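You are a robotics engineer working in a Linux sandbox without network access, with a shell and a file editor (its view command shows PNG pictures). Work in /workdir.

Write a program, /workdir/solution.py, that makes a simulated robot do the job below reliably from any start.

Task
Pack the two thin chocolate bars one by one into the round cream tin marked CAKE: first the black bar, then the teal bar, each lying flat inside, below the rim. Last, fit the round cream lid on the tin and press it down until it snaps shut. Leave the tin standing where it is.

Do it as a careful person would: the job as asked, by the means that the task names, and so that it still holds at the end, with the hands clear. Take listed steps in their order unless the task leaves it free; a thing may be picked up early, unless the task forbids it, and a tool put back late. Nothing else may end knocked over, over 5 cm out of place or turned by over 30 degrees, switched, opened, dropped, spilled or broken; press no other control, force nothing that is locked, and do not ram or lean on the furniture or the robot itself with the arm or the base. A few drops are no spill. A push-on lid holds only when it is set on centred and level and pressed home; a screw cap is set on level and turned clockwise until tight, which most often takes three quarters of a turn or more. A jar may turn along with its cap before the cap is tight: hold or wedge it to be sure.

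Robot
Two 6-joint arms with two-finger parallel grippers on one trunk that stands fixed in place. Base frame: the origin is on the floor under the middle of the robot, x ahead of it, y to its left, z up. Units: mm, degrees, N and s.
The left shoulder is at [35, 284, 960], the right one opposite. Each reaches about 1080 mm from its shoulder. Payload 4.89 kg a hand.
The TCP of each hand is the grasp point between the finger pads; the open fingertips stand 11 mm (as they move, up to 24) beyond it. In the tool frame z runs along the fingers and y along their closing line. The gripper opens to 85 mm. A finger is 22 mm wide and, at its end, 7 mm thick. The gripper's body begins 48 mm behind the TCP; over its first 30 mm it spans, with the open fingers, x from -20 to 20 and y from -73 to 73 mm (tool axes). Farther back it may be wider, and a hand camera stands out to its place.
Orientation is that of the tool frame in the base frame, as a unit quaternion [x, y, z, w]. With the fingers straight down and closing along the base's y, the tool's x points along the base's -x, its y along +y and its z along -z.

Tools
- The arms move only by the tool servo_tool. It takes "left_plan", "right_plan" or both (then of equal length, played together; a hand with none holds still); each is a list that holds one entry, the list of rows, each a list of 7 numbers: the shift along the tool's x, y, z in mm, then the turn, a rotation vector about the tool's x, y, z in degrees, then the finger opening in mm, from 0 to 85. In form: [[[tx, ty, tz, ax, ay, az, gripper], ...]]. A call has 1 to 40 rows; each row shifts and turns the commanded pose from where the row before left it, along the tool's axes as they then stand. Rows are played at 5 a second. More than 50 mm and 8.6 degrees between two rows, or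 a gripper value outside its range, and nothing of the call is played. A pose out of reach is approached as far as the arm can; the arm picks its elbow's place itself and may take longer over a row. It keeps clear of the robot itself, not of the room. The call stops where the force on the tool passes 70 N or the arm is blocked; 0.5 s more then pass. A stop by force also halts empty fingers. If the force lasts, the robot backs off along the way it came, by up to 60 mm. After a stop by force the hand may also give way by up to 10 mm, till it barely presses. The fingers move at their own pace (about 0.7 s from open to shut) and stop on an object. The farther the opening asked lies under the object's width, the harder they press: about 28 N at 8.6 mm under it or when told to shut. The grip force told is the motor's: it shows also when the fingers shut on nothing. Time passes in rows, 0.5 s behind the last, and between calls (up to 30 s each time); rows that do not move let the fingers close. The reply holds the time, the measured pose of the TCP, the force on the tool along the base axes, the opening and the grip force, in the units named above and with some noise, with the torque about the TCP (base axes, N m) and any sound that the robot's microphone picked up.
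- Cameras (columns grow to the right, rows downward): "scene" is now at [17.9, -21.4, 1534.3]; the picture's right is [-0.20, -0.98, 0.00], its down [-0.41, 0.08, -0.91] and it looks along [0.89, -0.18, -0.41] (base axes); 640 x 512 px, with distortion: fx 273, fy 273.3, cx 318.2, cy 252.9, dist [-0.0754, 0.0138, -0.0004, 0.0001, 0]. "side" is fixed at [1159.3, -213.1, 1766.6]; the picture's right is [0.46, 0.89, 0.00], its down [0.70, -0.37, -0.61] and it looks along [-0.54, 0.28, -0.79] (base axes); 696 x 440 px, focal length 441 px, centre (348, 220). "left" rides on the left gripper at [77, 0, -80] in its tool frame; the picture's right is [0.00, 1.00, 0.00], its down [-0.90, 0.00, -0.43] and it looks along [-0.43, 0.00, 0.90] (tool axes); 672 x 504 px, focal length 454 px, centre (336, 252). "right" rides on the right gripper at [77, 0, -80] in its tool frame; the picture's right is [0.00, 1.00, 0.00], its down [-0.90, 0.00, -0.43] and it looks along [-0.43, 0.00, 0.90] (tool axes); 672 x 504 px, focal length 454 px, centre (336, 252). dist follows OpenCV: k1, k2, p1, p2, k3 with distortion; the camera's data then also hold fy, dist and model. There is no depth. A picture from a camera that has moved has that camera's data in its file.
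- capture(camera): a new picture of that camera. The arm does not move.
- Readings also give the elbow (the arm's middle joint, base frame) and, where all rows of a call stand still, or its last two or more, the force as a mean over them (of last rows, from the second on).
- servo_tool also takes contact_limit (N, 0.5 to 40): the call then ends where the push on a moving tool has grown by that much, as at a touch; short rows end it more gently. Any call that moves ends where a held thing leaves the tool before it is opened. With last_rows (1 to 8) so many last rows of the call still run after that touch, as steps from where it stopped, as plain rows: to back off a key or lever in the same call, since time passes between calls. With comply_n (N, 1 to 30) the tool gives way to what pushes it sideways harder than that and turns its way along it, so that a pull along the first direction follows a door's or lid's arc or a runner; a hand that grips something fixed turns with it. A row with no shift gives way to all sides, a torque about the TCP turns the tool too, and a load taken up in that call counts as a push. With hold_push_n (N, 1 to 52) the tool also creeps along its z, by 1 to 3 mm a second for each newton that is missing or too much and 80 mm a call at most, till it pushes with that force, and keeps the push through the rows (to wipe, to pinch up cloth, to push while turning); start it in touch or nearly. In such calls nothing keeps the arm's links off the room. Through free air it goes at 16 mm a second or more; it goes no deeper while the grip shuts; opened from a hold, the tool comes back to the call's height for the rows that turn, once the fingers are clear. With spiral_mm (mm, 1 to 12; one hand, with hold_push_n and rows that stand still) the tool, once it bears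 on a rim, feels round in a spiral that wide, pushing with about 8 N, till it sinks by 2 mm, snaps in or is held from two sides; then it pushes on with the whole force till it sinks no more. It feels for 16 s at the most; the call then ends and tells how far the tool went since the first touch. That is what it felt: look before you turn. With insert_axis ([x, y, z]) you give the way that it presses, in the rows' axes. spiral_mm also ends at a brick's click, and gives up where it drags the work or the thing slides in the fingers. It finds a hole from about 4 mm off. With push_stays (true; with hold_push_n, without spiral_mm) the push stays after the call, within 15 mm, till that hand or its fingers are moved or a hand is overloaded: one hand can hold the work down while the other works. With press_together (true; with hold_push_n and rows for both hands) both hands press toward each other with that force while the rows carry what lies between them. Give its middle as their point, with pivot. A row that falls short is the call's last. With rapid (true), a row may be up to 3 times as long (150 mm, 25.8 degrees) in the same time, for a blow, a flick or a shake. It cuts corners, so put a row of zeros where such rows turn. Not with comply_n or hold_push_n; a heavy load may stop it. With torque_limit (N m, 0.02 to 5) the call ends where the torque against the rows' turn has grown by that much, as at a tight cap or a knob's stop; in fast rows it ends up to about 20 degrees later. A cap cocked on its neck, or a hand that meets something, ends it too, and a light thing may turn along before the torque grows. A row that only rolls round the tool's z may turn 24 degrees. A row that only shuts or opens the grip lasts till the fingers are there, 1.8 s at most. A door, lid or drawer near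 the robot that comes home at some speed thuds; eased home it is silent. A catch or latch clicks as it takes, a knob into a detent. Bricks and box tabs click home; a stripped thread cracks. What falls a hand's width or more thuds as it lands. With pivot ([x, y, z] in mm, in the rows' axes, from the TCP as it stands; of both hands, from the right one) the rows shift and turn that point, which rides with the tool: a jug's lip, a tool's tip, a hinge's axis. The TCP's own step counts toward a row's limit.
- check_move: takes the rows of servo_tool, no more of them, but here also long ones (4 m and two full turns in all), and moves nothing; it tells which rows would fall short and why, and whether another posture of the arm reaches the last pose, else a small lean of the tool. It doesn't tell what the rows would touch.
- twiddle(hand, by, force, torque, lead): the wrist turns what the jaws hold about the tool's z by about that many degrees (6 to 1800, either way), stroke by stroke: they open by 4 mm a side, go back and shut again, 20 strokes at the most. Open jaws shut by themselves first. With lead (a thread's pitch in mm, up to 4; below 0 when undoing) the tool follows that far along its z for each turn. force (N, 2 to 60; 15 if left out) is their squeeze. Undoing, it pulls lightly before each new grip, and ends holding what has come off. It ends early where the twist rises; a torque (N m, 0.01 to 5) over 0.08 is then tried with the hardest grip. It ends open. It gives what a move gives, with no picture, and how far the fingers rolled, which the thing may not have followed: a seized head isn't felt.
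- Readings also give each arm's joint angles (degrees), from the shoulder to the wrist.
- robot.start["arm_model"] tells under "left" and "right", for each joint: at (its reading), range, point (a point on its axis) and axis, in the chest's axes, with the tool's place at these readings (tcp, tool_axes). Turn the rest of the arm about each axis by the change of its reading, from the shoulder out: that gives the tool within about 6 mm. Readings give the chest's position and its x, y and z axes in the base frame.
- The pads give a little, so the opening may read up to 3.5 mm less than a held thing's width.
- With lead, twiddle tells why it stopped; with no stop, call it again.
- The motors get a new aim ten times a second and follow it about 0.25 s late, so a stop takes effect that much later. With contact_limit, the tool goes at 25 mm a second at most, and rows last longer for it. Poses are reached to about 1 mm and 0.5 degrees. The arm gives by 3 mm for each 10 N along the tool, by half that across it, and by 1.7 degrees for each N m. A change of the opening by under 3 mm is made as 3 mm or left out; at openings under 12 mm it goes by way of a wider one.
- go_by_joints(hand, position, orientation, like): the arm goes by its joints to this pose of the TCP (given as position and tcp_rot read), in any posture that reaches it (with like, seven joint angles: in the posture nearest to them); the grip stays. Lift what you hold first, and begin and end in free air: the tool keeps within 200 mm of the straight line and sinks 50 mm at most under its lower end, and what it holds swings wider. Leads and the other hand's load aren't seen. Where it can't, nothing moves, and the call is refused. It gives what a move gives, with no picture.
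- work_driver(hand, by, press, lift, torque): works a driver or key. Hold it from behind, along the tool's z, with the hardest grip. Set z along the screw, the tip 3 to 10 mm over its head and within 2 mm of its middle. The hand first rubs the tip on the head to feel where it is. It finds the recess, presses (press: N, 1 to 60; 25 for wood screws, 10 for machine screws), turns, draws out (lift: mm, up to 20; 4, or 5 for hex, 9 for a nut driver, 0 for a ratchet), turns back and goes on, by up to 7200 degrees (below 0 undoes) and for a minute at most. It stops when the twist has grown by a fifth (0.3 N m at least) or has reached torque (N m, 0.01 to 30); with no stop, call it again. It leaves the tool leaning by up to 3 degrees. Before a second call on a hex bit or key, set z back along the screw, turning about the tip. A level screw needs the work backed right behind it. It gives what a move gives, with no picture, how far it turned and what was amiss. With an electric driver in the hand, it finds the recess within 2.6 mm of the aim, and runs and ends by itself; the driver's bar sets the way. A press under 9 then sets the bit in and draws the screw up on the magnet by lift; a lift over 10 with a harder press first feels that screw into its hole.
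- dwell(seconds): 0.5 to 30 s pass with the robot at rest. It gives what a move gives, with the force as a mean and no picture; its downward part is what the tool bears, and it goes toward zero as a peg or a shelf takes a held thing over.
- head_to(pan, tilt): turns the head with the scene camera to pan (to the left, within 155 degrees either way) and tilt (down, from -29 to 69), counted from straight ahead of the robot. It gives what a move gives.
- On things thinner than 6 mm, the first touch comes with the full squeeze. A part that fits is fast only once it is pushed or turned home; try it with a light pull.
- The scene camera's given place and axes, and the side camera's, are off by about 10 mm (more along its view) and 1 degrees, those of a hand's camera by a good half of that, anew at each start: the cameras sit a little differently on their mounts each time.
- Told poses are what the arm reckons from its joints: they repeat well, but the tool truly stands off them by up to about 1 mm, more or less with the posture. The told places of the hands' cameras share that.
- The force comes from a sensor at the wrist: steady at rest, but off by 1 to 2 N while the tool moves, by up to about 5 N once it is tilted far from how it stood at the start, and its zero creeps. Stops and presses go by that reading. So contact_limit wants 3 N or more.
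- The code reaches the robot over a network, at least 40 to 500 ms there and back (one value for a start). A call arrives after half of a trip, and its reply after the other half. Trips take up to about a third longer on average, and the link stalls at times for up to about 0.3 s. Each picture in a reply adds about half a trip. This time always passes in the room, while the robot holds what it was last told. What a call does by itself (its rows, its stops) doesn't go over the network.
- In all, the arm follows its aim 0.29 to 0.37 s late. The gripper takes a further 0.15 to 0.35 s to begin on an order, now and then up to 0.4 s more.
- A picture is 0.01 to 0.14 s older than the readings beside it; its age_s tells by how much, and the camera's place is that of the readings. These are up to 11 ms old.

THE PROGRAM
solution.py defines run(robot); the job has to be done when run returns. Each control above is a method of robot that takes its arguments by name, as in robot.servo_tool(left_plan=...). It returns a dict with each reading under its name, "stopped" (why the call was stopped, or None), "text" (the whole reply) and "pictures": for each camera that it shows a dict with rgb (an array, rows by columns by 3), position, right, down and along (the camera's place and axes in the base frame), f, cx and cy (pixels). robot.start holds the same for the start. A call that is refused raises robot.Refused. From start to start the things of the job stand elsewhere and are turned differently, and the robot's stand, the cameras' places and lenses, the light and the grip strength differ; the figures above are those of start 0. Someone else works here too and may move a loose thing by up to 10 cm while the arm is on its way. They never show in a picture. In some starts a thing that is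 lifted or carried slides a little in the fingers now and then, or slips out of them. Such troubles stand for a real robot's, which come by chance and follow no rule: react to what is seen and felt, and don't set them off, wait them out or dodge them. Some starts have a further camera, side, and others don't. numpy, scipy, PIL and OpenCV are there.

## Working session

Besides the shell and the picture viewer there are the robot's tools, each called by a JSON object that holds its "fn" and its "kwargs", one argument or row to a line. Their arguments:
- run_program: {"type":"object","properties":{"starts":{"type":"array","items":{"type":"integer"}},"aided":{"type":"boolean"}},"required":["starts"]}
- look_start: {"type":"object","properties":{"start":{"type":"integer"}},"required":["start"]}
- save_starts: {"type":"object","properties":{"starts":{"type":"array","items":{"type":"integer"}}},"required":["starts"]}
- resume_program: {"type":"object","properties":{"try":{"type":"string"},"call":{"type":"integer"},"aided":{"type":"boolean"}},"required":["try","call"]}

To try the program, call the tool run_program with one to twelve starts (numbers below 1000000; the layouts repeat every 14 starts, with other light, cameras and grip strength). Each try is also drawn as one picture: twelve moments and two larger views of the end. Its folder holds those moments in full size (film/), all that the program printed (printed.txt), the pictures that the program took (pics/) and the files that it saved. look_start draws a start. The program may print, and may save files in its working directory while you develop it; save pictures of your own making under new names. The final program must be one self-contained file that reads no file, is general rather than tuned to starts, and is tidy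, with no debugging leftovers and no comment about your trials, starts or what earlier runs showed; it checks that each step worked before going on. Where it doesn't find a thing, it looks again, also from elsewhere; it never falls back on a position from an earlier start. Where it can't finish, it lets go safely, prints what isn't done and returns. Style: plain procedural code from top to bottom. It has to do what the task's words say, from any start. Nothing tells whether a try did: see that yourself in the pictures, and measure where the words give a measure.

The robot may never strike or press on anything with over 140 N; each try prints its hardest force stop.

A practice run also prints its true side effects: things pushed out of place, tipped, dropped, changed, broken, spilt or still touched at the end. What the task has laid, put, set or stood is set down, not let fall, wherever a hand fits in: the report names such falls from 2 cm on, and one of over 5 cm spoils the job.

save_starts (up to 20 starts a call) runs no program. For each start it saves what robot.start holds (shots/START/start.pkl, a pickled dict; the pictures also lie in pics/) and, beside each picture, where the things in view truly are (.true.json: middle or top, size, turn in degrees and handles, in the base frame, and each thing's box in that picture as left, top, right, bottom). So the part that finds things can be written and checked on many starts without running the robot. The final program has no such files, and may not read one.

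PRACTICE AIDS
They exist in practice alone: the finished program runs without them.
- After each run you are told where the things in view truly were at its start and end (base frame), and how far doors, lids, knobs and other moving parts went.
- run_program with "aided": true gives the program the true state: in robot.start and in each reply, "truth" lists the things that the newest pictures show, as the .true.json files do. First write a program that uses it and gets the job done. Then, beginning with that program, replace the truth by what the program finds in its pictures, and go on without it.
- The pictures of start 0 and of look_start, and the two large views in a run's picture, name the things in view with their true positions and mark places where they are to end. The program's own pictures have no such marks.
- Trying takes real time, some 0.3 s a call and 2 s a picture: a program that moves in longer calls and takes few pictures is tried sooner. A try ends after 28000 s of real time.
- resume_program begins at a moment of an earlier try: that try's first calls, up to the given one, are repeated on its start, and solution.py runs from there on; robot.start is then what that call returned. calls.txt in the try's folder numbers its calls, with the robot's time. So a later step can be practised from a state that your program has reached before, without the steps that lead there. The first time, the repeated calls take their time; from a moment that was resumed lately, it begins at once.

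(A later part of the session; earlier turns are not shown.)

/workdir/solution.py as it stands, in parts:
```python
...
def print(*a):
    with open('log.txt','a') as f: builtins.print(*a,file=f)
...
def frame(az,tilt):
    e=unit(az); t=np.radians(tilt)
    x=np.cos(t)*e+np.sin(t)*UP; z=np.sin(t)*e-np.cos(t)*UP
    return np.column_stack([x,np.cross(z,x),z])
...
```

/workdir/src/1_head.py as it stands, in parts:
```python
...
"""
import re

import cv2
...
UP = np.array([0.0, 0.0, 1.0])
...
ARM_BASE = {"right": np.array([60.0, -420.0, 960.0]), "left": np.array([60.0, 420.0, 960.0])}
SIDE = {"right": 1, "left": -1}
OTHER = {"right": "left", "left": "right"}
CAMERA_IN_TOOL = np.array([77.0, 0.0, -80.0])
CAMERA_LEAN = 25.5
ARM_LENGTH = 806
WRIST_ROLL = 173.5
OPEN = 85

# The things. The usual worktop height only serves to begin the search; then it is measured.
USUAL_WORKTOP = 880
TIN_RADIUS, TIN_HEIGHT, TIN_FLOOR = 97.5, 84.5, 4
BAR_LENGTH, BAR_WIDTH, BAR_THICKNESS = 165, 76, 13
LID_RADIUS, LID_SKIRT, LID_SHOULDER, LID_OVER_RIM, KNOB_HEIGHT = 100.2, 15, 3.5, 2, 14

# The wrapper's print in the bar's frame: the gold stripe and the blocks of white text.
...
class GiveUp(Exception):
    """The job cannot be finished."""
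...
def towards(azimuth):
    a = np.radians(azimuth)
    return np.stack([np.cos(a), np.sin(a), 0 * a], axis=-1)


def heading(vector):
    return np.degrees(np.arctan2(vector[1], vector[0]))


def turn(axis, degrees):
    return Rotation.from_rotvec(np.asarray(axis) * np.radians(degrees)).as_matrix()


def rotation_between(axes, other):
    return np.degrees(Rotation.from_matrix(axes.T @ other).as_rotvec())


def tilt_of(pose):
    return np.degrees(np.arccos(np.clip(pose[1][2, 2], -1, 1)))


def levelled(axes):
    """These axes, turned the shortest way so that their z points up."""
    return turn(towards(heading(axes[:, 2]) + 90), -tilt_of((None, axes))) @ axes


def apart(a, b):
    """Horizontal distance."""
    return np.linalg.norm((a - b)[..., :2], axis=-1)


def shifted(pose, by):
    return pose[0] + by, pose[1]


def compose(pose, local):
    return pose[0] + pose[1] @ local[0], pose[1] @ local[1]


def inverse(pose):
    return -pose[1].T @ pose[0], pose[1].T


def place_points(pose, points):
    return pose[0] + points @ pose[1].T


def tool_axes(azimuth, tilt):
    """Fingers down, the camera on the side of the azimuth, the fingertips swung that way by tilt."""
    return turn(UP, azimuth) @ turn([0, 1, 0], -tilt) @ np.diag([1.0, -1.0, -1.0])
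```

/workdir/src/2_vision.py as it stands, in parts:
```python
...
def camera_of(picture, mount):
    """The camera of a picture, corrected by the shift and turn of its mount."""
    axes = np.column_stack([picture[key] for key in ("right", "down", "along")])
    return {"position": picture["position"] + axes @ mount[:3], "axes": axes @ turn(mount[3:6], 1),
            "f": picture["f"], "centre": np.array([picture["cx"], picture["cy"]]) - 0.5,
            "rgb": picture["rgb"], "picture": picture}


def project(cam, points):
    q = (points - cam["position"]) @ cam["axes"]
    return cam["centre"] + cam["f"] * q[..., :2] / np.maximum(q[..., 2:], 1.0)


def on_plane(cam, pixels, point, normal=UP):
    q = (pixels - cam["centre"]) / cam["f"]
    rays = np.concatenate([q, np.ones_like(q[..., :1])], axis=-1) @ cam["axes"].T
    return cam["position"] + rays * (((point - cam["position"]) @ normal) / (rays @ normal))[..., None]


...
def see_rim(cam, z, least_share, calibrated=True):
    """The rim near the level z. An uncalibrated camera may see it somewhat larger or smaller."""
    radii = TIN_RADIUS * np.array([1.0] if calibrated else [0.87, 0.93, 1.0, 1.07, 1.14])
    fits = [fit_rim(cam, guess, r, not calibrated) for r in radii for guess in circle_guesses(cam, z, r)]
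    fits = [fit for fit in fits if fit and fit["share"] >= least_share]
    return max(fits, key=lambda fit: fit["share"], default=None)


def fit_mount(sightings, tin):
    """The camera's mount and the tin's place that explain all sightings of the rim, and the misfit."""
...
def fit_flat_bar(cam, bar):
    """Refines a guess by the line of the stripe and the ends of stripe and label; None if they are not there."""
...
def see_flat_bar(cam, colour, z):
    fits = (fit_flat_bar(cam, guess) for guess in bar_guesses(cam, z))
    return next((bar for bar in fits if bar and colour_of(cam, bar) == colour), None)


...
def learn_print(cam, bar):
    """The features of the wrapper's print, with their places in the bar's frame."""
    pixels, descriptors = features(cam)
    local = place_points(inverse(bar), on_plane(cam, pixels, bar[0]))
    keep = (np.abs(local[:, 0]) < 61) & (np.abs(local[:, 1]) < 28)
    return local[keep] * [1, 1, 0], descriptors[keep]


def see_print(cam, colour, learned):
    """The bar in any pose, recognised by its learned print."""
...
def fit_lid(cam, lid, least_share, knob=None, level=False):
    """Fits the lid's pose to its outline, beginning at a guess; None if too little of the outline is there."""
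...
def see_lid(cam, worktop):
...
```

View /workdir/pics/a.png

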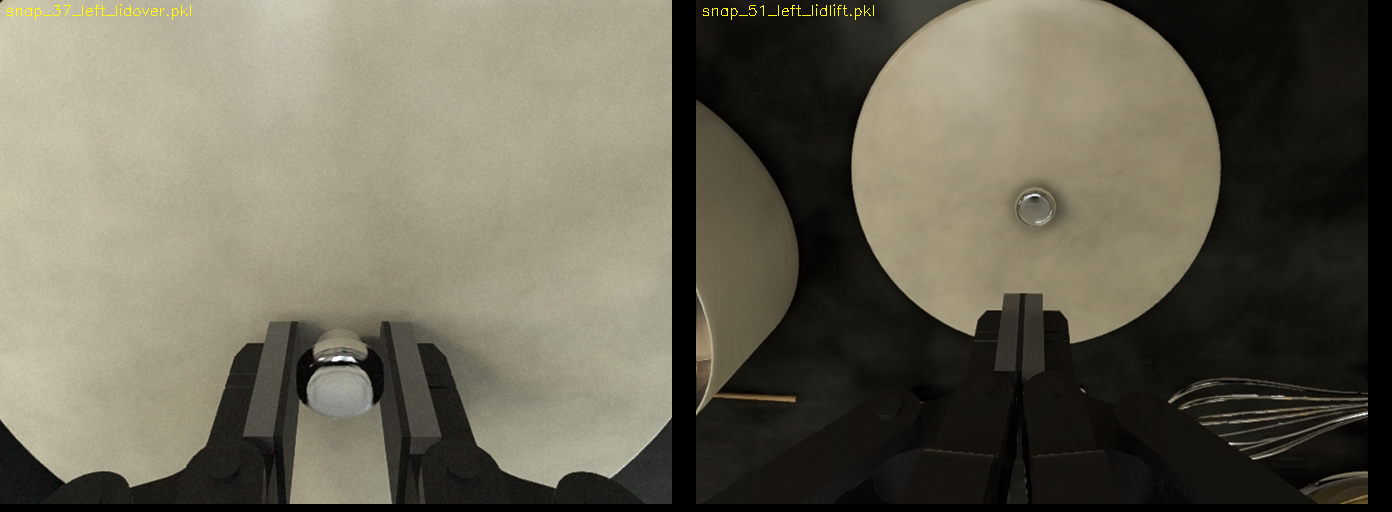

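```bash
cd /workdir; python - <<'E'
s=open('src/2_vision.py').read()
s=s.replace("[0.87, 0.93, 1.0, 1.07, 1.14]","[0.93, 1.0, 1.07]")
s=s.replace('''if fit and fit["share"] >= least_share]''','''if fit and fit["share"] >= least_share and abs(fit["radius"] - TIN_RADIUS) < 11]''')
open('src/2_vision.py','w').write(s)
s=open('src/1_head.py').read()
s=s.replace("import re\n","import itertools\nimport re\n")
s=s.replace("LID_RADIUS, LID_SKIRT, LID_SHOULDER, LID_OVER_RIM, KNOB_HEIGHT = 100.2, 15, 3.5, 2, 14\n","LID_RADIUS, LID_SKIRT, LID_SHOULDER, LID_DOME, LID_OVER_RIM = 100.2, 15, 3.5, 3.5, 3\nKNOB_WIDTH, KNOB_HEIGHT = 22, 13\n")
s=s.replace("OPEN = 85\n","OPEN = 85\nFINGER_HALF_WIDTH = 11\n")
s=s.replace('''def compose(pose, local):''','''def at_height(pose, z):
    return shifted(pose, (z - pose[0][2]) * UP)


def near(pose, other, distance, angle):
    return (np.linalg.norm(pose[0] - other[0]) < distance
            and np.linalg.norm(rotation_between(pose[1], other[1])) < angle)


def compose(pose, local):''')
open('src/1_head.py','w').write(s)
E
cat > src/3_arms.py <<'E'
# ---------------------------------------------------------------- moving the arms

def posture(hand, pose):
    """The shoulder's swing, the stretch from shoulder to wrist and the wrist's roll at a tool pose."""
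    mirror = np.array([1, SIDE[hand], 1])
    x, z = pose[1][:, 0] * mirror, pose[1][:, 2] * mirror
    wrist = (pose[0] - ARM_BASE[hand]) * mirror - 242 * z
    swing = heading(wrist) - np.degrees(np.arcsin(min(1, 134 / np.hypot(*wrist[:2]))))
    across = towards(swing + 90)
    link = np.cross(z, across)
    link /= np.linalg.norm(link)
    roll = np.degrees(np.arctan2(np.cross(x, link) @ z, -link @ x))
    return swing, np.linalg.norm(wrist - 100 * link - 134 * across), roll


def reachable(hand, *poses):
    postures = (posture(hand, pose) for pose in poses)
    return all(stretch <= ARM_LENGTH and abs(roll) <= WRIST_ROLL for _, stretch, roll in postures)


def drawn_into_reach(hand, pose):
    while posture(hand, pose)[1] > ARM_LENGTH + 3 and apart(pose[0], ARM_BASE[hand]) > 300:
        pose = shifted(pose, -2 * towards(heading(pose[0] - ARM_BASE[hand])))
    return pose


def path(hand, start, goal, step):
    """Poses from start to goal, within reach and turning the way round that the wrist allows."""
    (swing0, _, roll0), (swing1, _, roll1) = posture(hand, start), posture(hand, goal)
    yaw = heading(goal[1][:, 1]) - heading(start[1][:, 1])
    yaw += 360 * round((SIDE[hand] * (swing1 - swing0 - roll1 + roll0) - yaw) / 360)
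    rest = rotation_between(start[1], turn(UP, -yaw) @ goal[1])
    count = int(max(np.linalg.norm(goal[0] - start[0]) / step, (abs(yaw) + np.linalg.norm(rest)) / 8)) + 1
    while True:
        poses = [drawn_into_reach(hand, (start[0] + (goal[0] - start[0]) * k,
                                         turn(UP, yaw * k) @ start[1] @ turn(rest, k)))
                 for k in np.arange(1, count + 1) / count]
        if np.linalg.norm(np.diff([start[0]] + [pose[0] for pose in poses], axis=0), axis=1).max() < 49:
            return poses
        count += 1


def listen(job, reply):
    job["snapped"] |= bool(re.search(r"heard:.*snap", reply["text"]))
    return reply


def tool_pose(job, hand):
    reading = job["reading"]
    return np.array(reading[hand + "_position"], float), Rotation.from_quat(reading[hand + "_tcp_rot"]).as_matrix()


def play(job, hand, steps, **options):
    """Plays steps (shift and turn in the tool's axes); tells whether they were cut short."""
    rows = [[float(value) for value in (*step, job["opening"][hand])] for step in steps]
    job["parked"].discard(hand)
    for first in range(0, len(rows), 40):
        job["reading"] = listen(job, job["robot"].servo_tool(**{hand + "_plan": [rows[first:first + 40]]}, **options))
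        if job["reading"]["stopped"]:
            return True
    return False


def move(job, hand, goal, step=45, **options):
    """Moves the tool straight to the goal; tells whether it was stopped on the way."""
    poses = [tool_pose(job, hand)] + path(hand, tool_pose(job, hand), goal, step)
    steps = [np.r_[a[1].T @ (b[0] - a[0]), rotation_between(a[1], b[1])] for a, b in zip(poses, poses[1:])]
    return play(job, hand, steps, **options)


def settle_at(job, hand, goal):
    """Moves to the goal and corrects what is left over."""
    for _ in range(3):
        if move(job, hand, goal) or near(tool_pose(job, hand), goal, 0.9, 0.6):
            return


def set_opening(job, hand, opening):
    job["opening"][hand] = opening
    play(job, hand, np.zeros((3, 6)))


def holding(job, hand):
    return job["reading"][hand + "_finger_gap"] > job["opening"][hand] + 8


def free_height(job):
    return job["tin"][2] + 60


def rise(job, hand):
    """Takes the tool straight up until it is clear of the things on the worktop."""
    pose = tool_pose(job, hand)
    if pose[0][2] < free_height(job) - 5:
        move(job, hand, at_height(pose, free_height(job)), step=30)


def travel(job, hand, goal):
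    """Goes to the goal over the things on the worktop, and down to it with care."""
    rise(job, hand)
    stopped = move(job, hand, at_height(goal, max(goal[0][2], free_height(job))))
    if goal[0][2] < free_height(job) and not stopped:
        stopped = move(job, hand, goal, contact_limit=6)
    return stopped


def park(job, hand):
    if hand not in job["parked"]:
        travel(job, hand, (ARM_BASE[hand] + [390, 0, 260], tool_axes(180, 0)))
        job["parked"].add(hand)


def feel_down(job, hand, goal, normal, beyond):
    """Eases along -normal to the goal and up to `beyond` past it. Gives the height of the touch, or None."""
    touched = (move(job, hand, shifted(goal, 12 * normal), contact_limit=6)
               or move(job, hand, shifted(goal, -beyond * normal), step=2, contact_limit=4))
    return (tool_pose(job, hand)[0] - goal[0]) @ normal if touched else None


def take_hold(job, hand, grasp, normal, firm_ground, width):
    """Goes down to the grasp and grips. On firm ground, a touch of the fingertips gives the height."""
    settle_at(job, hand, shifted(grasp, 35 * normal))
    touch = feel_down(job, hand, grasp, normal, 8 if firm_ground else 0)
    if touch is None or touch < 2:
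        settle_at(job, hand, grasp if touch is None else shifted(grasp, min(touch + 4, 2) * normal))
        opening = job["opening"][hand]
        set_opening(job, hand, width - 16)
        if abs(job["reading"][hand + "_finger_gap"] - width) < 5:
            job["taken_at"][hand] = tool_pose(job, hand)
            return True
        set_opening(job, hand, opening)
    move(job, hand, shifted(grasp, 35 * normal))
    return False


def let_go(job, hand):
    """Opens the hand and withdraws it."""
    set_opening(job, hand, min(OPEN, job["reading"][hand + "_finger_gap"] + 25))
    rise(job, hand)
    if job["opening"][hand] < OPEN:
        set_opening(job, hand, OPEN)


def put_back(job, hand):
    """Sets down what the hand still holds where it was taken from, and lets go."""
    if holding(job, hand):
        travel(job, hand, shifted(job["taken_at"][hand], 25 * UP))
        feel_down(job, hand, job["taken_at"][hand], UP, 8)
    let_go(job, hand)


# ---------------------------------------------------------------- looking for things

def look(job, hand):
    return camera_of(listen(job, job["robot"].capture(camera=hand))["pictures"][hand], job["mount"][hand])


def viewing_pose(target, axes, distance):
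    along = axes @ turn([0, 1, 0], -CAMERA_LEAN) @ UP
    return target - distance * along - axes @ CAMERA_IN_TOOL, axes


def look_at(job, hand, target, swing, distance):
    """A picture of the target from above, leaning back as far as the arm's reach asks for."""
    outward = heading(target - ARM_BASE[hand])
    for lean in range(0, 46, 2):
        axes = turn(towards(outward - 90), lean) @ tool_axes(outward + SIDE[hand] * swing, CAMERA_LEAN)
        too_low = max(0, free_height(job) - viewing_pose(target, axes, distance)[0][2])
        pose = viewing_pose(target, axes, distance + too_low / np.cos(np.radians(lean)))
        if posture(hand, pose)[1] < ARM_LENGTH - 10:
            break
    travel(job, hand, pose)
    return look(job, hand)


def survey(job, hand, first_y):
    """Wide pictures of the worktop: one strip after another, and then again from the other side."""
    strips = sorted((y for y in range(-450, 451, 150) if SIDE[hand] * y <= 150), key=lambda y: abs(y - first_y))
    for (x, swing), y in itertools.product(((790, 170), (750, 20)), strips):
        yield look_at(job, hand, np.array([x, y, worktop(job)]), swing, 430)


def search(job, hand, see, last_seen, first_y):
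    """Looks closely where a thing was last seen; failing that, surveys and then looks closely."""
    def close_look(place):
        cams = (look_at(job, hand, place, swing, distance) for swing, distance in ((20, 230), (325, 330), (170, 330)))
        return next(filter(None, map(see, cams)), None)

    found = close_look(last_seen[0]) if last_seen else None
    if found and apart(found[0], last_seen[0]) < 30:
        return found
    for rough in itertools.chain([found], map(see, survey(job, hand, first_y))):
        found = rough and close_look(rough[0])
        if found:
            return found
    return None


def worktop(job):
    return job["tin"][2] - TIN_HEIGHT


def calibrate(job, hand):
    """Finds the tin, and from views of its rim all round works out how the hand's camera really sits."""
    park(job, OTHER[hand])
    views = [(325, 230, 0, 0), (250, 340, 40, -50), (170, 210, 0, 0), (90, 340, -40, 60), (20, 230, 0, 0)]
    for wide in survey(job, hand, 50):
        rough = see_rim(wide, job["tin"][2], 0.5, calibrated=False)
        if not rough:
            continue
        sightings = []
        for swing, distance, dx, dy in views:
            cam = look_at(job, hand, rough["centre"] + [dx, dy, 0], swing, distance)
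            rim = see_rim(cam, rough["centre"][2], 0.45, calibrated=False)
            if rim and apart(rim["centre"], rough["centre"]) < 30:
                sightings.append((cam["picture"], rim["pixels"]))
        if len(sightings) >= 4:
            mount, tin, misfit = fit_mount(sightings, rough["centre"])
            if misfit < 0.7:
                job["mount"][hand], job["tin"] = mount, tin
                return
    raise GiveUp("the tin was not found")


def note_tin(job, cam, least_share=0.4):
    """Updates the tin's place from a picture; tells whether the rim was seen."""
    rim = see_rim(cam, job["tin"][2], least_share)
    seen = bool(rim) and apart(rim["centre"], job["tin"]) < 130
    if seen:
        job["tin"] = rim["centre"]
    return seen


E
cat > src/4_bars.py <<'E'
# ---------------------------------------------------------------- the bars

def over_tin(job, position):
    return apart(position, job["tin"]) < TIN_RADIUS


def rest_level(job, colour, in_tin):
    """The height of a bar's upper face where it lies flat."""
    beneath = TIN_FLOOR + BAR_THICKNESS * (colour == "teal") if in_tin else 0
    return worktop(job) + beneath + BAR_THICKNESS


def lies_flat(job, colour, bar):
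    return tilt_of(bar) < 4 and abs(bar[0][2] - rest_level(job, colour, over_tin(job, bar[0]))) < 6


def see_bar(job, cam, colour):
    """The bar's pose. Its print is learned from the first close picture and known from then on."""
    note_tin(job, cam)
    bar = see_print(cam, colour, job["prints"][colour]) if colour in job["prints"] else None
    if bar and lies_flat(job, colour, bar):
        level = rest_level(job, colour, over_tin(job, bar[0]))
        bar = on_plane(cam, project(cam, bar[0]), level * UP), levelled(bar[1])
        return fit_flat_bar(cam, bar) or bar
    for in_tin in () if bar else (False, True):
        bar = see_flat_bar(cam, colour, rest_level(job, colour, in_tin))
        if bar and over_tin(job, bar[0]) == in_tin:
            if colour not in job["prints"] and np.linalg.norm(cam["position"] - bar[0]) < 350:
                job["prints"][colour] = learn_print(cam, bar)
            return bar
        bar = None
    return bar


def find_bar(job, colour):
    for hand in ("right", "left"):
        park(job, OTHER[hand])
        bar = search(job, hand, lambda cam: see_bar(job, cam, colour), job["bars"].get(colour), -200)
        if bar:
            job["bars"][colour] = bar
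            return bar
    raise GiveUp(f"the {colour} bar was not found")


def fingertip(opening):
    """How far the fingertips stand beyond the TCP."""
    return 24 - 13 * (opening / OPEN) ** 2.3


def gripper_points(opening):
    """Points on the outside of the fingers, the gripper's body and its camera, in the tool's frame."""
    y, z, x = opening / 2, fingertip(opening), FINGER_HALF_WIDTH
    corners = np.array([(x, y, z), (x, y + 7, z), (x, y + 9, z - 21), (14, y + 24, z - 36), (20, y + 31, z - 48),
                        (20, max(y + 31, 60), -78), (40, 45, -100), (45, 45, -160)])
    edge = np.concatenate([np.linspace(a, b, int(np.linalg.norm(b - a) / 4) + 2) for a, b in zip(corners, corners[1:])])
    sides = [edge * [along, side, 1] for along in np.linspace(-1, 1, 7) for side in (-1, 1)]
    camera = CAMERA_IN_TOOL + list(itertools.product(np.linspace(-18, 18, 7), np.linspace(-18, 18, 7), (-30, 0)))
    return np.concatenate(sides + [camera])


def clearance(job, colour, points):
    """The least distance of the points from the tin's wall and from the other bar."""
    gaps = [np.hypot(apart(points, job["tin"]) - TIN_RADIUS, (points[:, 2] - job["tin"][2]).clip(0)) - 1.5]
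    for bar in (bar for name, bar in job["bars"].items() if name != colour):
        local = place_points(inverse(bar), points) + BAR_THICKNESS / 2 * UP
        gaps.append(np.linalg.norm((np.abs(local) - np.array([BAR_LENGTH, BAR_WIDTH, BAR_THICKNESS]) / 2).clip(0), axis=1))
    return np.min(gaps)


def fits_at(job, colour, tool, normal, shape):
    """Whether a gripper of this shape can come down along the normal to the tool pose, and leave upward."""
    points = place_points(tool, shape)
    swept = np.concatenate([points + k * normal for k in (0, 7, 14, 21, 28, 35)])
    ground = worktop(job) + TIN_FLOOR * over_tin(job, points)
    return (points[:, 2] - ground).min() > 2 and clearance(job, colour, swept) > 2


def carrying_level(job):
    """The height of a carried thing's upper face, which keeps it clear of the rim even if it slides."""
    return job["tin"][2] + 37


def laying_pose(job, hand, colour, hold, now):
    """The tool pose, nearest to the present one, at which a bar held like this lies in the middle of the tin."""
    level, shape = rest_level(job, colour, True), gripper_points(OPEN)
    yaw_now, roll_now = heading(compose(now, inverse(hold))[1][:, 0]), posture(hand, now)[2]
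    options = []
    for yaw in yaw_now + np.arange(0, 360, 8):
        tool = compose(at_height((job["tin"], turn(UP, yaw)), level), hold)
        _, stretch, roll = posture(hand, shifted(tool, (carrying_level(job) - level) * UP))
        if stretch < ARM_LENGTH and abs(roll) < WRIST_ROLL - 3:
            options.append((abs(roll - roll_now) + 4 * max(0, stretch - ARM_LENGTH + 25), tool))
    tools = [tool for _, tool in sorted(options, key=lambda option: option[0])]
    return next((tool for tool in tools[:3] if fits_at(job, colour, shifted(tool, 3 * UP), UP, shape)), None)


def plan_grasp(job, colour, bar, blocked=()):
    """A hand and its pose in the bar's frame, across the bar's width, from which the bar can go into the tin."""
    shape, normal = gripper_points(OPEN), bar[1][:, 2]
    ways = itertools.product(("right", "left"), (0, 180), (22, 30, 12, 0, -12), (0, -6, 6), (0, -15, 15, -30, 30))
    for hand, end, tilt, skew, along in sorted(ways, key=lambda way: (
            60 * (way[0] == "left") + abs(way[2] - 22) + 3 * abs(way[3]) + abs(way[4])
            - 5 * np.cos(np.radians(way[1] + heading(bar[1][:, 0]) - heading(bar[0] - ARM_BASE[way[0]]))))):
        low_corner = fingertip(OPEN) * np.cos(np.radians(tilt)) + FINGER_HALF_WIDTH * np.sin(np.radians(abs(tilt)))
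        hold = np.array([along, 0, low_corner + 4 - BAR_THICKNESS]), tool_axes(end + skew, tilt)
        tool = compose(bar, hold)
        if (tilt_of(tool) > 120 and reachable(hand, tool, shifted(tool, 35 * normal), at_height(tool, job["tin"][2] + 25))
                and not any(near(tool, other, 12, 15) for other in blocked)
                and fits_at(job, colour, tool, normal, shape)
                and laying_pose(job, hand, colour, (hold[0], tool_axes(end, tilt)), tool)):
            return hand, hold
    return None


def plan_slide(job, colour, bar):
    """A short way along the worktop, clear of the other things, to where the bar can be gripped."""
    outline = place_points(bar, np.array([(x, y * BAR_WIDTH / 2, -BAR_THICKNESS / 2) for y in (-1, 0, 1)
                                          for x in np.linspace(-BAR_LENGTH / 2, BAR_LENGTH / 2, 12)]))
    least = min(clearance(job, colour, outline), 10) - 1
    homes = np.array(job["homes"])
    ways = [length * towards(azimuth) for length in (40, 80, 120) for azimuth in range(0, 360, 30)]
    for way in sorted(ways, key=lambda way: np.linalg.norm(way) + 0.5 * apart(homes.mean(axis=0), bar[0] + way)):
        flat = at_height((bar[0] + way, levelled(bar[1])), rest_level(job, colour, False))
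        if (flat[0][0] >= min(homes[:, 0].min(), job["tin"][0], bar[0][0]) and apart(flat[0], job["tin"]) > 150
                and all(clearance(job, colour, outline + k * way) >= least for k in (0.1, 0.4, 0.7, 1))
                and plan_grasp(job, colour, shifted(flat, -12 * way / np.linalg.norm(way)))):
            return way
    return None


def slide_bar(job, colour, bar):
    """Slides a bar that cannot be gripped where it lies, with the shut fingertips on its upper face."""
    way = plan_slide(job, colour, bar)
    if way is None:
        return
    shape = gripper_points(12)
    for hand, tilt, swing in itertools.product(("right", "left"), (0, 15, 30), (20, 330, 60, 290, 110, 250, 180)):
        axes = tool_axes(heading(bar[0] - ARM_BASE[hand]) + SIDE[hand] * swing, tilt)
        tool = bar[0] - fingertip(12) * axes[:, 2] + FINGER_HALF_WIDTH * np.sin(np.radians(tilt)) * UP, axes
        if reachable(hand, shifted(tool, 60 * UP), shifted(tool, way)) and fits_at(job, colour, tool, UP, shape):
            park(job, OTHER[hand])
            set_opening(job, hand, 12)
            touch = None if travel(job, hand, shifted(tool, 40 * UP)) else feel_down(job, hand, tool, UP, 8)
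            if touch is not None and touch < 10:
                count = int(np.linalg.norm(way) / 5)
                play(job, hand, [np.zeros(6)] * 3 + [np.r_[axes.T @ way / count, 0, 0, 0]] * count, hold_push_n=4)
                job["bars"][colour] = shifted(bar, way)
            let_go(job, hand)
            return


def check_hold(job, hand, cam, colour, hold):
    """The tool's pose in the frame of the held bar, as the picture shows it now."""
    bar = see_print(cam, colour, job["prints"][colour])
    seen = bar and compose(inverse(bar), tool_pose(job, hand))
    return seen if seen and near(seen, hold, 20, 20) else hold


def lay_in_tin(job, hand, colour, hold):
    """Lifts the held bar, brings it over the tin and sets it down in it; tells whether that came about."""
    bar = compose(tool_pose(job, hand), inverse(hold))
    lift = carrying_level(job) + BAR_LENGTH / 2 * np.sin(np.radians(tilt_of(bar))) - bar[0][2]
    move(job, hand, shifted(tool_pose(job, hand), max(lift, 10) * UP), step=25)
    for _ in range(7):
        now = tool_pose(job, hand)
        job["bars"][colour] = at_height(compose(now, inverse(hold)), rest_level(job, colour, False))
        if not holding(job, hand):
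            break
        cam = look(job, hand)
        hold = check_hold(job, hand, cam, colour, hold)
        tin_seen = note_tin(job, cam, 0.2)
        if over_tin(job, now[0]) and not tin_seen:
            move(job, hand, shifted(now, 100 * UP))
            tin_seen = note_tin(job, look(job, hand), 0.3)
        lying = laying_pose(job, hand, colour, hold, now)
        if not lying:
            break
        above = shifted(lying, (carrying_level(job) - rest_level(job, colour, True)) * UP)
        if not (tin_seen and near(tool_pose(job, hand), above, 2, 1.5)):
            move(job, hand, above, step=40)
            continue
        touch = feel_down(job, hand, lying, UP, 10)
        if holding(job, hand) and touch is not None and touch < 16:
            let_go(job, hand)
            return True
        move(job, hand, above, step=25)
    put_back(job, hand)
    return False


def pack_bar(job, colour):
    """Brings a bar to lie flat in the tin. One that has fallen in is taken up and set down again."""
    set_down, blocked = False, []
    for _ in range(12):
        bar = find_bar(job, colour)
        packed = over_tin(job, bar[0]) and lies_flat(job, colour, bar)
        if packed and (set_down or blocked):
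            return
        on_worktop = lies_flat(job, colour, bar) and not packed
        plan = None if blocked and on_worktop else plan_grasp(job, colour, bar, blocked)
        if packed and not plan:
            return
        if not plan:
            slide_bar(job, colour, bar)
            blocked = []
            continue
        hand, hold = plan
        park(job, OTHER[hand])
        if travel(job, hand, shifted(compose(bar, hold), 35 * bar[1][:, 2])):
            blocked.append(compose(bar, hold))
            continue
        seen = see_bar(job, look(job, hand), colour)
        if not (seen and near(seen, bar, 6, 4)):
            continue
        if take_hold(job, hand, compose(seen, hold), seen[1][:, 2], on_worktop, BAR_WIDTH):
            set_down, blocked = lay_in_tin(job, hand, colour, compose(inverse(seen), tool_pose(job, hand))), []
        else:
            blocked.append(compose(seen, hold))
    bar = find_bar(job, colour)
    if not (over_tin(job, bar[0]) and lies_flat(job, colour, bar)):
        raise GiveUp(f"the {colour} bar does not lie flat in the tin")


E
cat > src/5_lid.py <<'E'
# ---------------------------------------------------------------- the lid

def find_lid(job, last_seen):
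    lid = search(job, "left", lambda cam: see_lid(cam, worktop(job)), last_seen, 300)
    if not lid:
        raise GiveUp("the lid was not found")
    return lid


def seated(job, lid):
    return over_tin(job, lid[0]) and tilt_of(lid) < 2 and abs(lid[0][2] - job["tin"][2] - LID_OVER_RIM) < 4.5


def watch_tin(job):
    """The tin as the right hand's camera sees it from the side, where a held lid does not hide it."""
    rim = see_rim(look(job, "right"), job["tin"][2], 0.25)
    return rim["centre"] if rim and apart(rim["centre"], job["tin"]) < 130 else None


def sight_tin(job):
    """Measures the tin with the left hand's camera, and posts the right hand to notice if it shifts."""
    axes = tool_axes(heading(job["tin"] - ARM_BASE["left"]) + 180, 0)
    for height in (120, 200, 300):
        travel(job, "left", (job["tin"] + height * UP, axes))
        if note_tin(job, look(job, "left")):
            travel(job, "right", viewing_pose(job["tin"] - 60 * towards(68), tool_axes(68, 70), 330))
            job["watched"] = watch_tin(job)
            return


def follow_tin(job):
    seen = watch_tin(job)
    if seen is not None and job["watched"] is not None and apart(seen, job["watched"]) > 1.5:
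        job["tin"], job["watched"] = job["tin"] + seen - job["watched"], seen


def shutting_pose(job, hold):
    return compose((job["tin"] + LID_OVER_RIM * UP, np.eye(3)), hold)


def plan_knob_grasp(job, lid):
    """The left tool's pose in the lid's frame, as upright as the reach to both lid and tin allows."""
    inward = heading(job["tin"] - ARM_BASE["left"]) + 180
    for tilt, swing in itertools.product((0, -8, -16, -24), (0, -30, 30, -60, 60)):
        axes = tool_axes(inward + swing, tilt)
        above_lid = LID_DOME + 4 + FINGER_HALF_WIDTH * np.sin(np.radians(-tilt))
        hold = above_lid * UP - fingertip(2 * KNOB_WIDTH) * axes[:, 2], axes
        tool = compose(lid, hold)
        if reachable("left", tool, shifted(tool, 35 * lid[1][:, 2]), shifted(shutting_pose(job, hold), 36 * UP)):
            return hold
    raise GiveUp("the lid is out of reach")


def check_lid_hold(job, hold):
    """The tool's pose in the frame of the held lid; changed if the picture shows that the lid has slid."""
    tool = tool_pose(job, "left")
    expected = compose(tool, inverse(hold))
    lid = fit_lid(look(job, "left"), expected, 0.1)
    slid = lid and near(lid, expected, 15, 15) and not near(lid, expected, 2.5, 1.5)
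    return compose(inverse(lid), tool) if slid else hold


def press_lid(job):
    """Presses the held lid straight down until it snaps, harder if need be."""
    for force in (20, 35):
        if holding(job, "left") and not job["snapped"]:
            move(job, "left", shifted(tool_pose(job, "left"), -25 * UP), step=1.5, contact_limit=force)


def tin_hangs_on(job):
    """A light pull: tells by the weight whether the tin comes along with the lid."""
    move(job, "left", shifted(tool_pose(job, "left"), 14 * UP), step=2)
    job["reading"] = listen(job, job["robot"].dwell(seconds=1))
    return job["reading"]["left_ft_force"][2] - job["unloaded"] < -3.5


def fit_lid_on_tin(job, hold):
    """Brings the held lid over the tin, sets it on and presses it home. Gives its last known pose."""
    lid = compose(tool_pose(job, "left"), inverse(hold))
    lift = carrying_level(job) + LID_RADIUS * np.sin(np.radians(tilt_of(lid))) - lid[0][2]
    move(job, "left", shifted(tool_pose(job, "left"), max(lift, 10) * UP), step=25)
    for _ in range(7):
        if not holding(job, "left"):
            break
        hold = check_lid_hold(job, hold)
        if over_tin(job, tool_pose(job, "left")[0]):
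            follow_tin(job)
        shut = shutting_pose(job, hold)
        above = shifted(shut, (carrying_level(job) - job["tin"][2] - LID_OVER_RIM) * UP)
        if not near(tool_pose(job, "left"), above, 1.5, 1):
            settle_at(job, "left", above)
            continue
        touch = feel_down(job, "left", shut, UP, 8)
        if touch is not None and touch < 12:
            press_lid(job)
        if job["snapped"]:
            break
        settle_at(job, "left", above)
    lid = compose(tool_pose(job, "left"), inverse(hold))
    if job["snapped"]:
        let_go(job, "left")
    else:
        put_back(job, "left")
    return lid


def close_tin(job):
    park(job, "right")
    lid = None
    for _ in range(8):
        lid = find_lid(job, lid)
        if job["snapped"] and seated(job, lid):
            return
        job["snapped"] = False
        if apart(lid[0], job["tin"]) > 1.9 * TIN_RADIUS:
            sight_tin(job)
        hold, normal = plan_knob_grasp(job, lid), lid[1][:, 2]
        set_opening(job, "left", 2 * KNOB_WIDTH)
        stopped = travel(job, "left", shifted(compose(lid, hold), 45 * normal))
        seen = None if stopped else see_lid(look(job, "left"), worktop(job))
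        if seen and near(seen, lid, 6, 4) and take_hold(job, "left", compose(seen, hold), normal, tilt_of(seen) < 2, KNOB_WIDTH):
            lid = fit_lid_on_tin(job, compose(inverse(seen), tool_pose(job, "left")))
        else:
            let_go(job, "left")
    raise GiveUp("the lid did not snap shut")


# ---------------------------------------------------------------- the job

def run(robot):
    job = {"robot": robot, "reading": robot.start, "opening": {hand: OPEN for hand in SIDE}, "parked": set(),
           "mount": {hand: np.zeros(6) for hand in SIDE}, "tin": (USUAL_WORKTOP + TIN_HEIGHT) * UP,
           "bars": {}, "prints": {}, "taken_at": {}, "watched": None, "snapped": False}
    to_do = ["pack the black bar", "pack the teal bar", "shut the lid"]
    try:
        for hand in ("left", "right"):
            calibrate(job, hand)
        job["homes"] = [find_bar(job, colour)[0] for colour in ("teal", "black")]
        for colour in ("black", "teal"):
            pack_bar(job, colour)
            to_do.pop(0)
        close_tin(job)
        print("Both bars lie in the tin, and the lid has snapped shut.")
    except (GiveUp, robot.Refused) as reason:
        print(f"Stopped, because {reason}. Not done: {', '.join(to_do)}.")
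    for hand in ("left", "right"):
        if holding(job, hand):
            put_back(job, hand)
        park(job, hand)
E
cat > dev/tail.py <<'E'


# ======== development harness (not part of the final program)
import builtins, pickle, time, functools
np.set_printoptions(precision=1,suppress=True,linewidth=250)
DEV={'depth':0,'n':0,'truth':None}
def log(*a):
    with open('log.txt','a') as f: builtins.print('  '*DEV['depth']+' '.join(str(x) for x in a),file=f)
def fmt(v):
    if isinstance(v,tuple) and len(v)==2 and isinstance(v[1],np.ndarray) and v[1].shape==(3,3):
        t=tilt_of(v); return '<%s yaw%.1f tilt%.1f>'%(v[0],heading(v[1][:,0]),t if t<100 else t-180)
    if isinstance(v,(tuple,list)): return '('+','.join(fmt(x) for x in v)+')'
    if isinstance(v,dict):
        if 'share' in v: return '{rim %s r%.1f s%.2f}'%(v['centre'],v['radius'],v['share'])
        return '.'
    if isinstance(v,float): return '%.2f'%v
    return str(v)[:60]
def traced(name,enter):
    f=globals()[name]
    @functools.wraps(f)
    def g(*a,**k):
        if enter: log('>',name,*[fmt(x) for x in a if not isinstance(x,dict)]); DEV['depth']+=1
        DEV.setdefault('stack',[]).append(name)
        try: r=f(*a,**k)
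        finally: DEV['depth']-=enter; DEV['stack'].pop()
        if 'plan_slide' in DEV['stack']: return r
        if r is not None or not enter: log('=',name,*([] if enter else [fmt(x) for x in a if isinstance(x,(str,float))]),'->',fmt(r))
        return r
    globals()[name]=g
for n in 'calibrate pack_bar find_bar slide_bar lay_in_tin take_hold put_back close_tin find_lid sight_tin fit_lid_on_tin press_lid'.split(): traced(n,1)
for n in 'see_rim fit_mount see_bar plan_grasp plan_slide check_hold feel_down see_lid plan_knob_grasp check_lid_hold'.split(): traced(n,0)
class Spy:
    def __init__(s,robot): s.r=robot; s.start=robot.start; s.Refused=robot.Refused; s.last=robot.start
    def __getattr__(s,name):
        def call(**k):
            r=FAULT(s,name,k) if 'FAULT' in globals() else None
            if r is None: r=getattr(s.r,name)(**k)
            if name=='capture':
                DEV['n']+=1; DEV['truth']=r.get('truth')
                log('#pic',DEV['n'],k['camera'],*['[%s %s y%d t%d]'%(t['name'][:4],t['centre'],t['yaw'],t['tilt']) for t in r.get('truth',[]) if t['name'] in('chocolate bar','biscuit tin','lid')])
                pickle.dump({**s.last,**r,'mount':DEV['job']['mount'],'tin':DEV['job']['tin'],'prints':DEV['job']['prints']},open('snap_%03d.pkl'%DEV['n'],'wb'))
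            else: s.last=r
            for l in r['text'].split('\n'):
                if name!='capture' and l and not l.startswith(('left_','right_','time_s','chest','head pan','left joints allow','right joints allow')) or 'heard' in l: log('!!',l[:110] if 'changed by as much' not in l else 'touch %s %s'%(r['left_ft_force'],r['right_ft_force']),'t=%s'%r.get('time_s'))
            return r
        return call
_cal=calibrate
def calibrate(job,hand):
    DEV['job']=job; _cal(job,hand)
_run=run
def run(robot):
    t=time.process_time(); _run(Spy(robot)); log('cpu',time.process_time()-t)
E
cat > mk.sh <<'E'
#!/bin/bash
# mk.sh final | dev [fault file]
cd /workdir; cat src/1_head.py src/2_vision.py src/3_arms.py src/4_bars.py src/5_lid.py > dev/v1.py
if [ "$1" = final ]; then cp dev/v1.py solution.py; else cat dev/v1.py dev/tail.py $2 > solution.py; fi
python -m py_compile solution.py && wc -l dev/v1.py
E
chmod +x mk.sh; ./mk.sh dev
```

```text
1026 dev/v1.py
```

{"fn": "run_program", "kwargs": {
  "starts": [3],
  "aided": true
}}

```text
start 3: the program ran to its end; ended at 291 s after 118 calls; force stops 0; side effects: none; picture: runs/008_start3/film.png
truly, at the start (base frame, mm): chocolate bar middle [742.0, -121.0, 887.0], turned 91.0 degrees; cake box top [753.0, 100.0, 884.0], turned 17.0 degrees; chocolate bar middle [780.0, -300.0, 887.0], turned -90.0 degrees; biscuit tin middle [753.0, 100.0, 922.0], turned 17.0 degrees; lid middle [790.0, 340.0, 897.0], turned -90.0 degrees
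truly, at the end (base frame, mm): chocolate bar middle [753.0, 101.0, 891.0], turned 105.0 degrees; cake box top [753.0, 100.0, 884.0], turned 17.0 degrees; chocolate bar middle [753.0, 99.0, 903.0], turned -74.0 degrees; biscuit tin middle [753.0, 100.0, 922.0], turned 17.0 degrees
truly, parts that move: baking cupboard drawer slides from 0 (shut) to 475 (open) mm: 0 at the start, 0 to 0 on the way, 0 at the end; oven door turns from 0 (shut) to 88 (open) degrees: -0 at the start, -0 to -0 on the way, -0 at the end; crockery cupboard door turns from 0 (shut) to 108 (open) degrees: 0 at the start, 0 to 0 on the way, 0 at the end
Both bars lie in the tin, and the lid has snapped shut.
```

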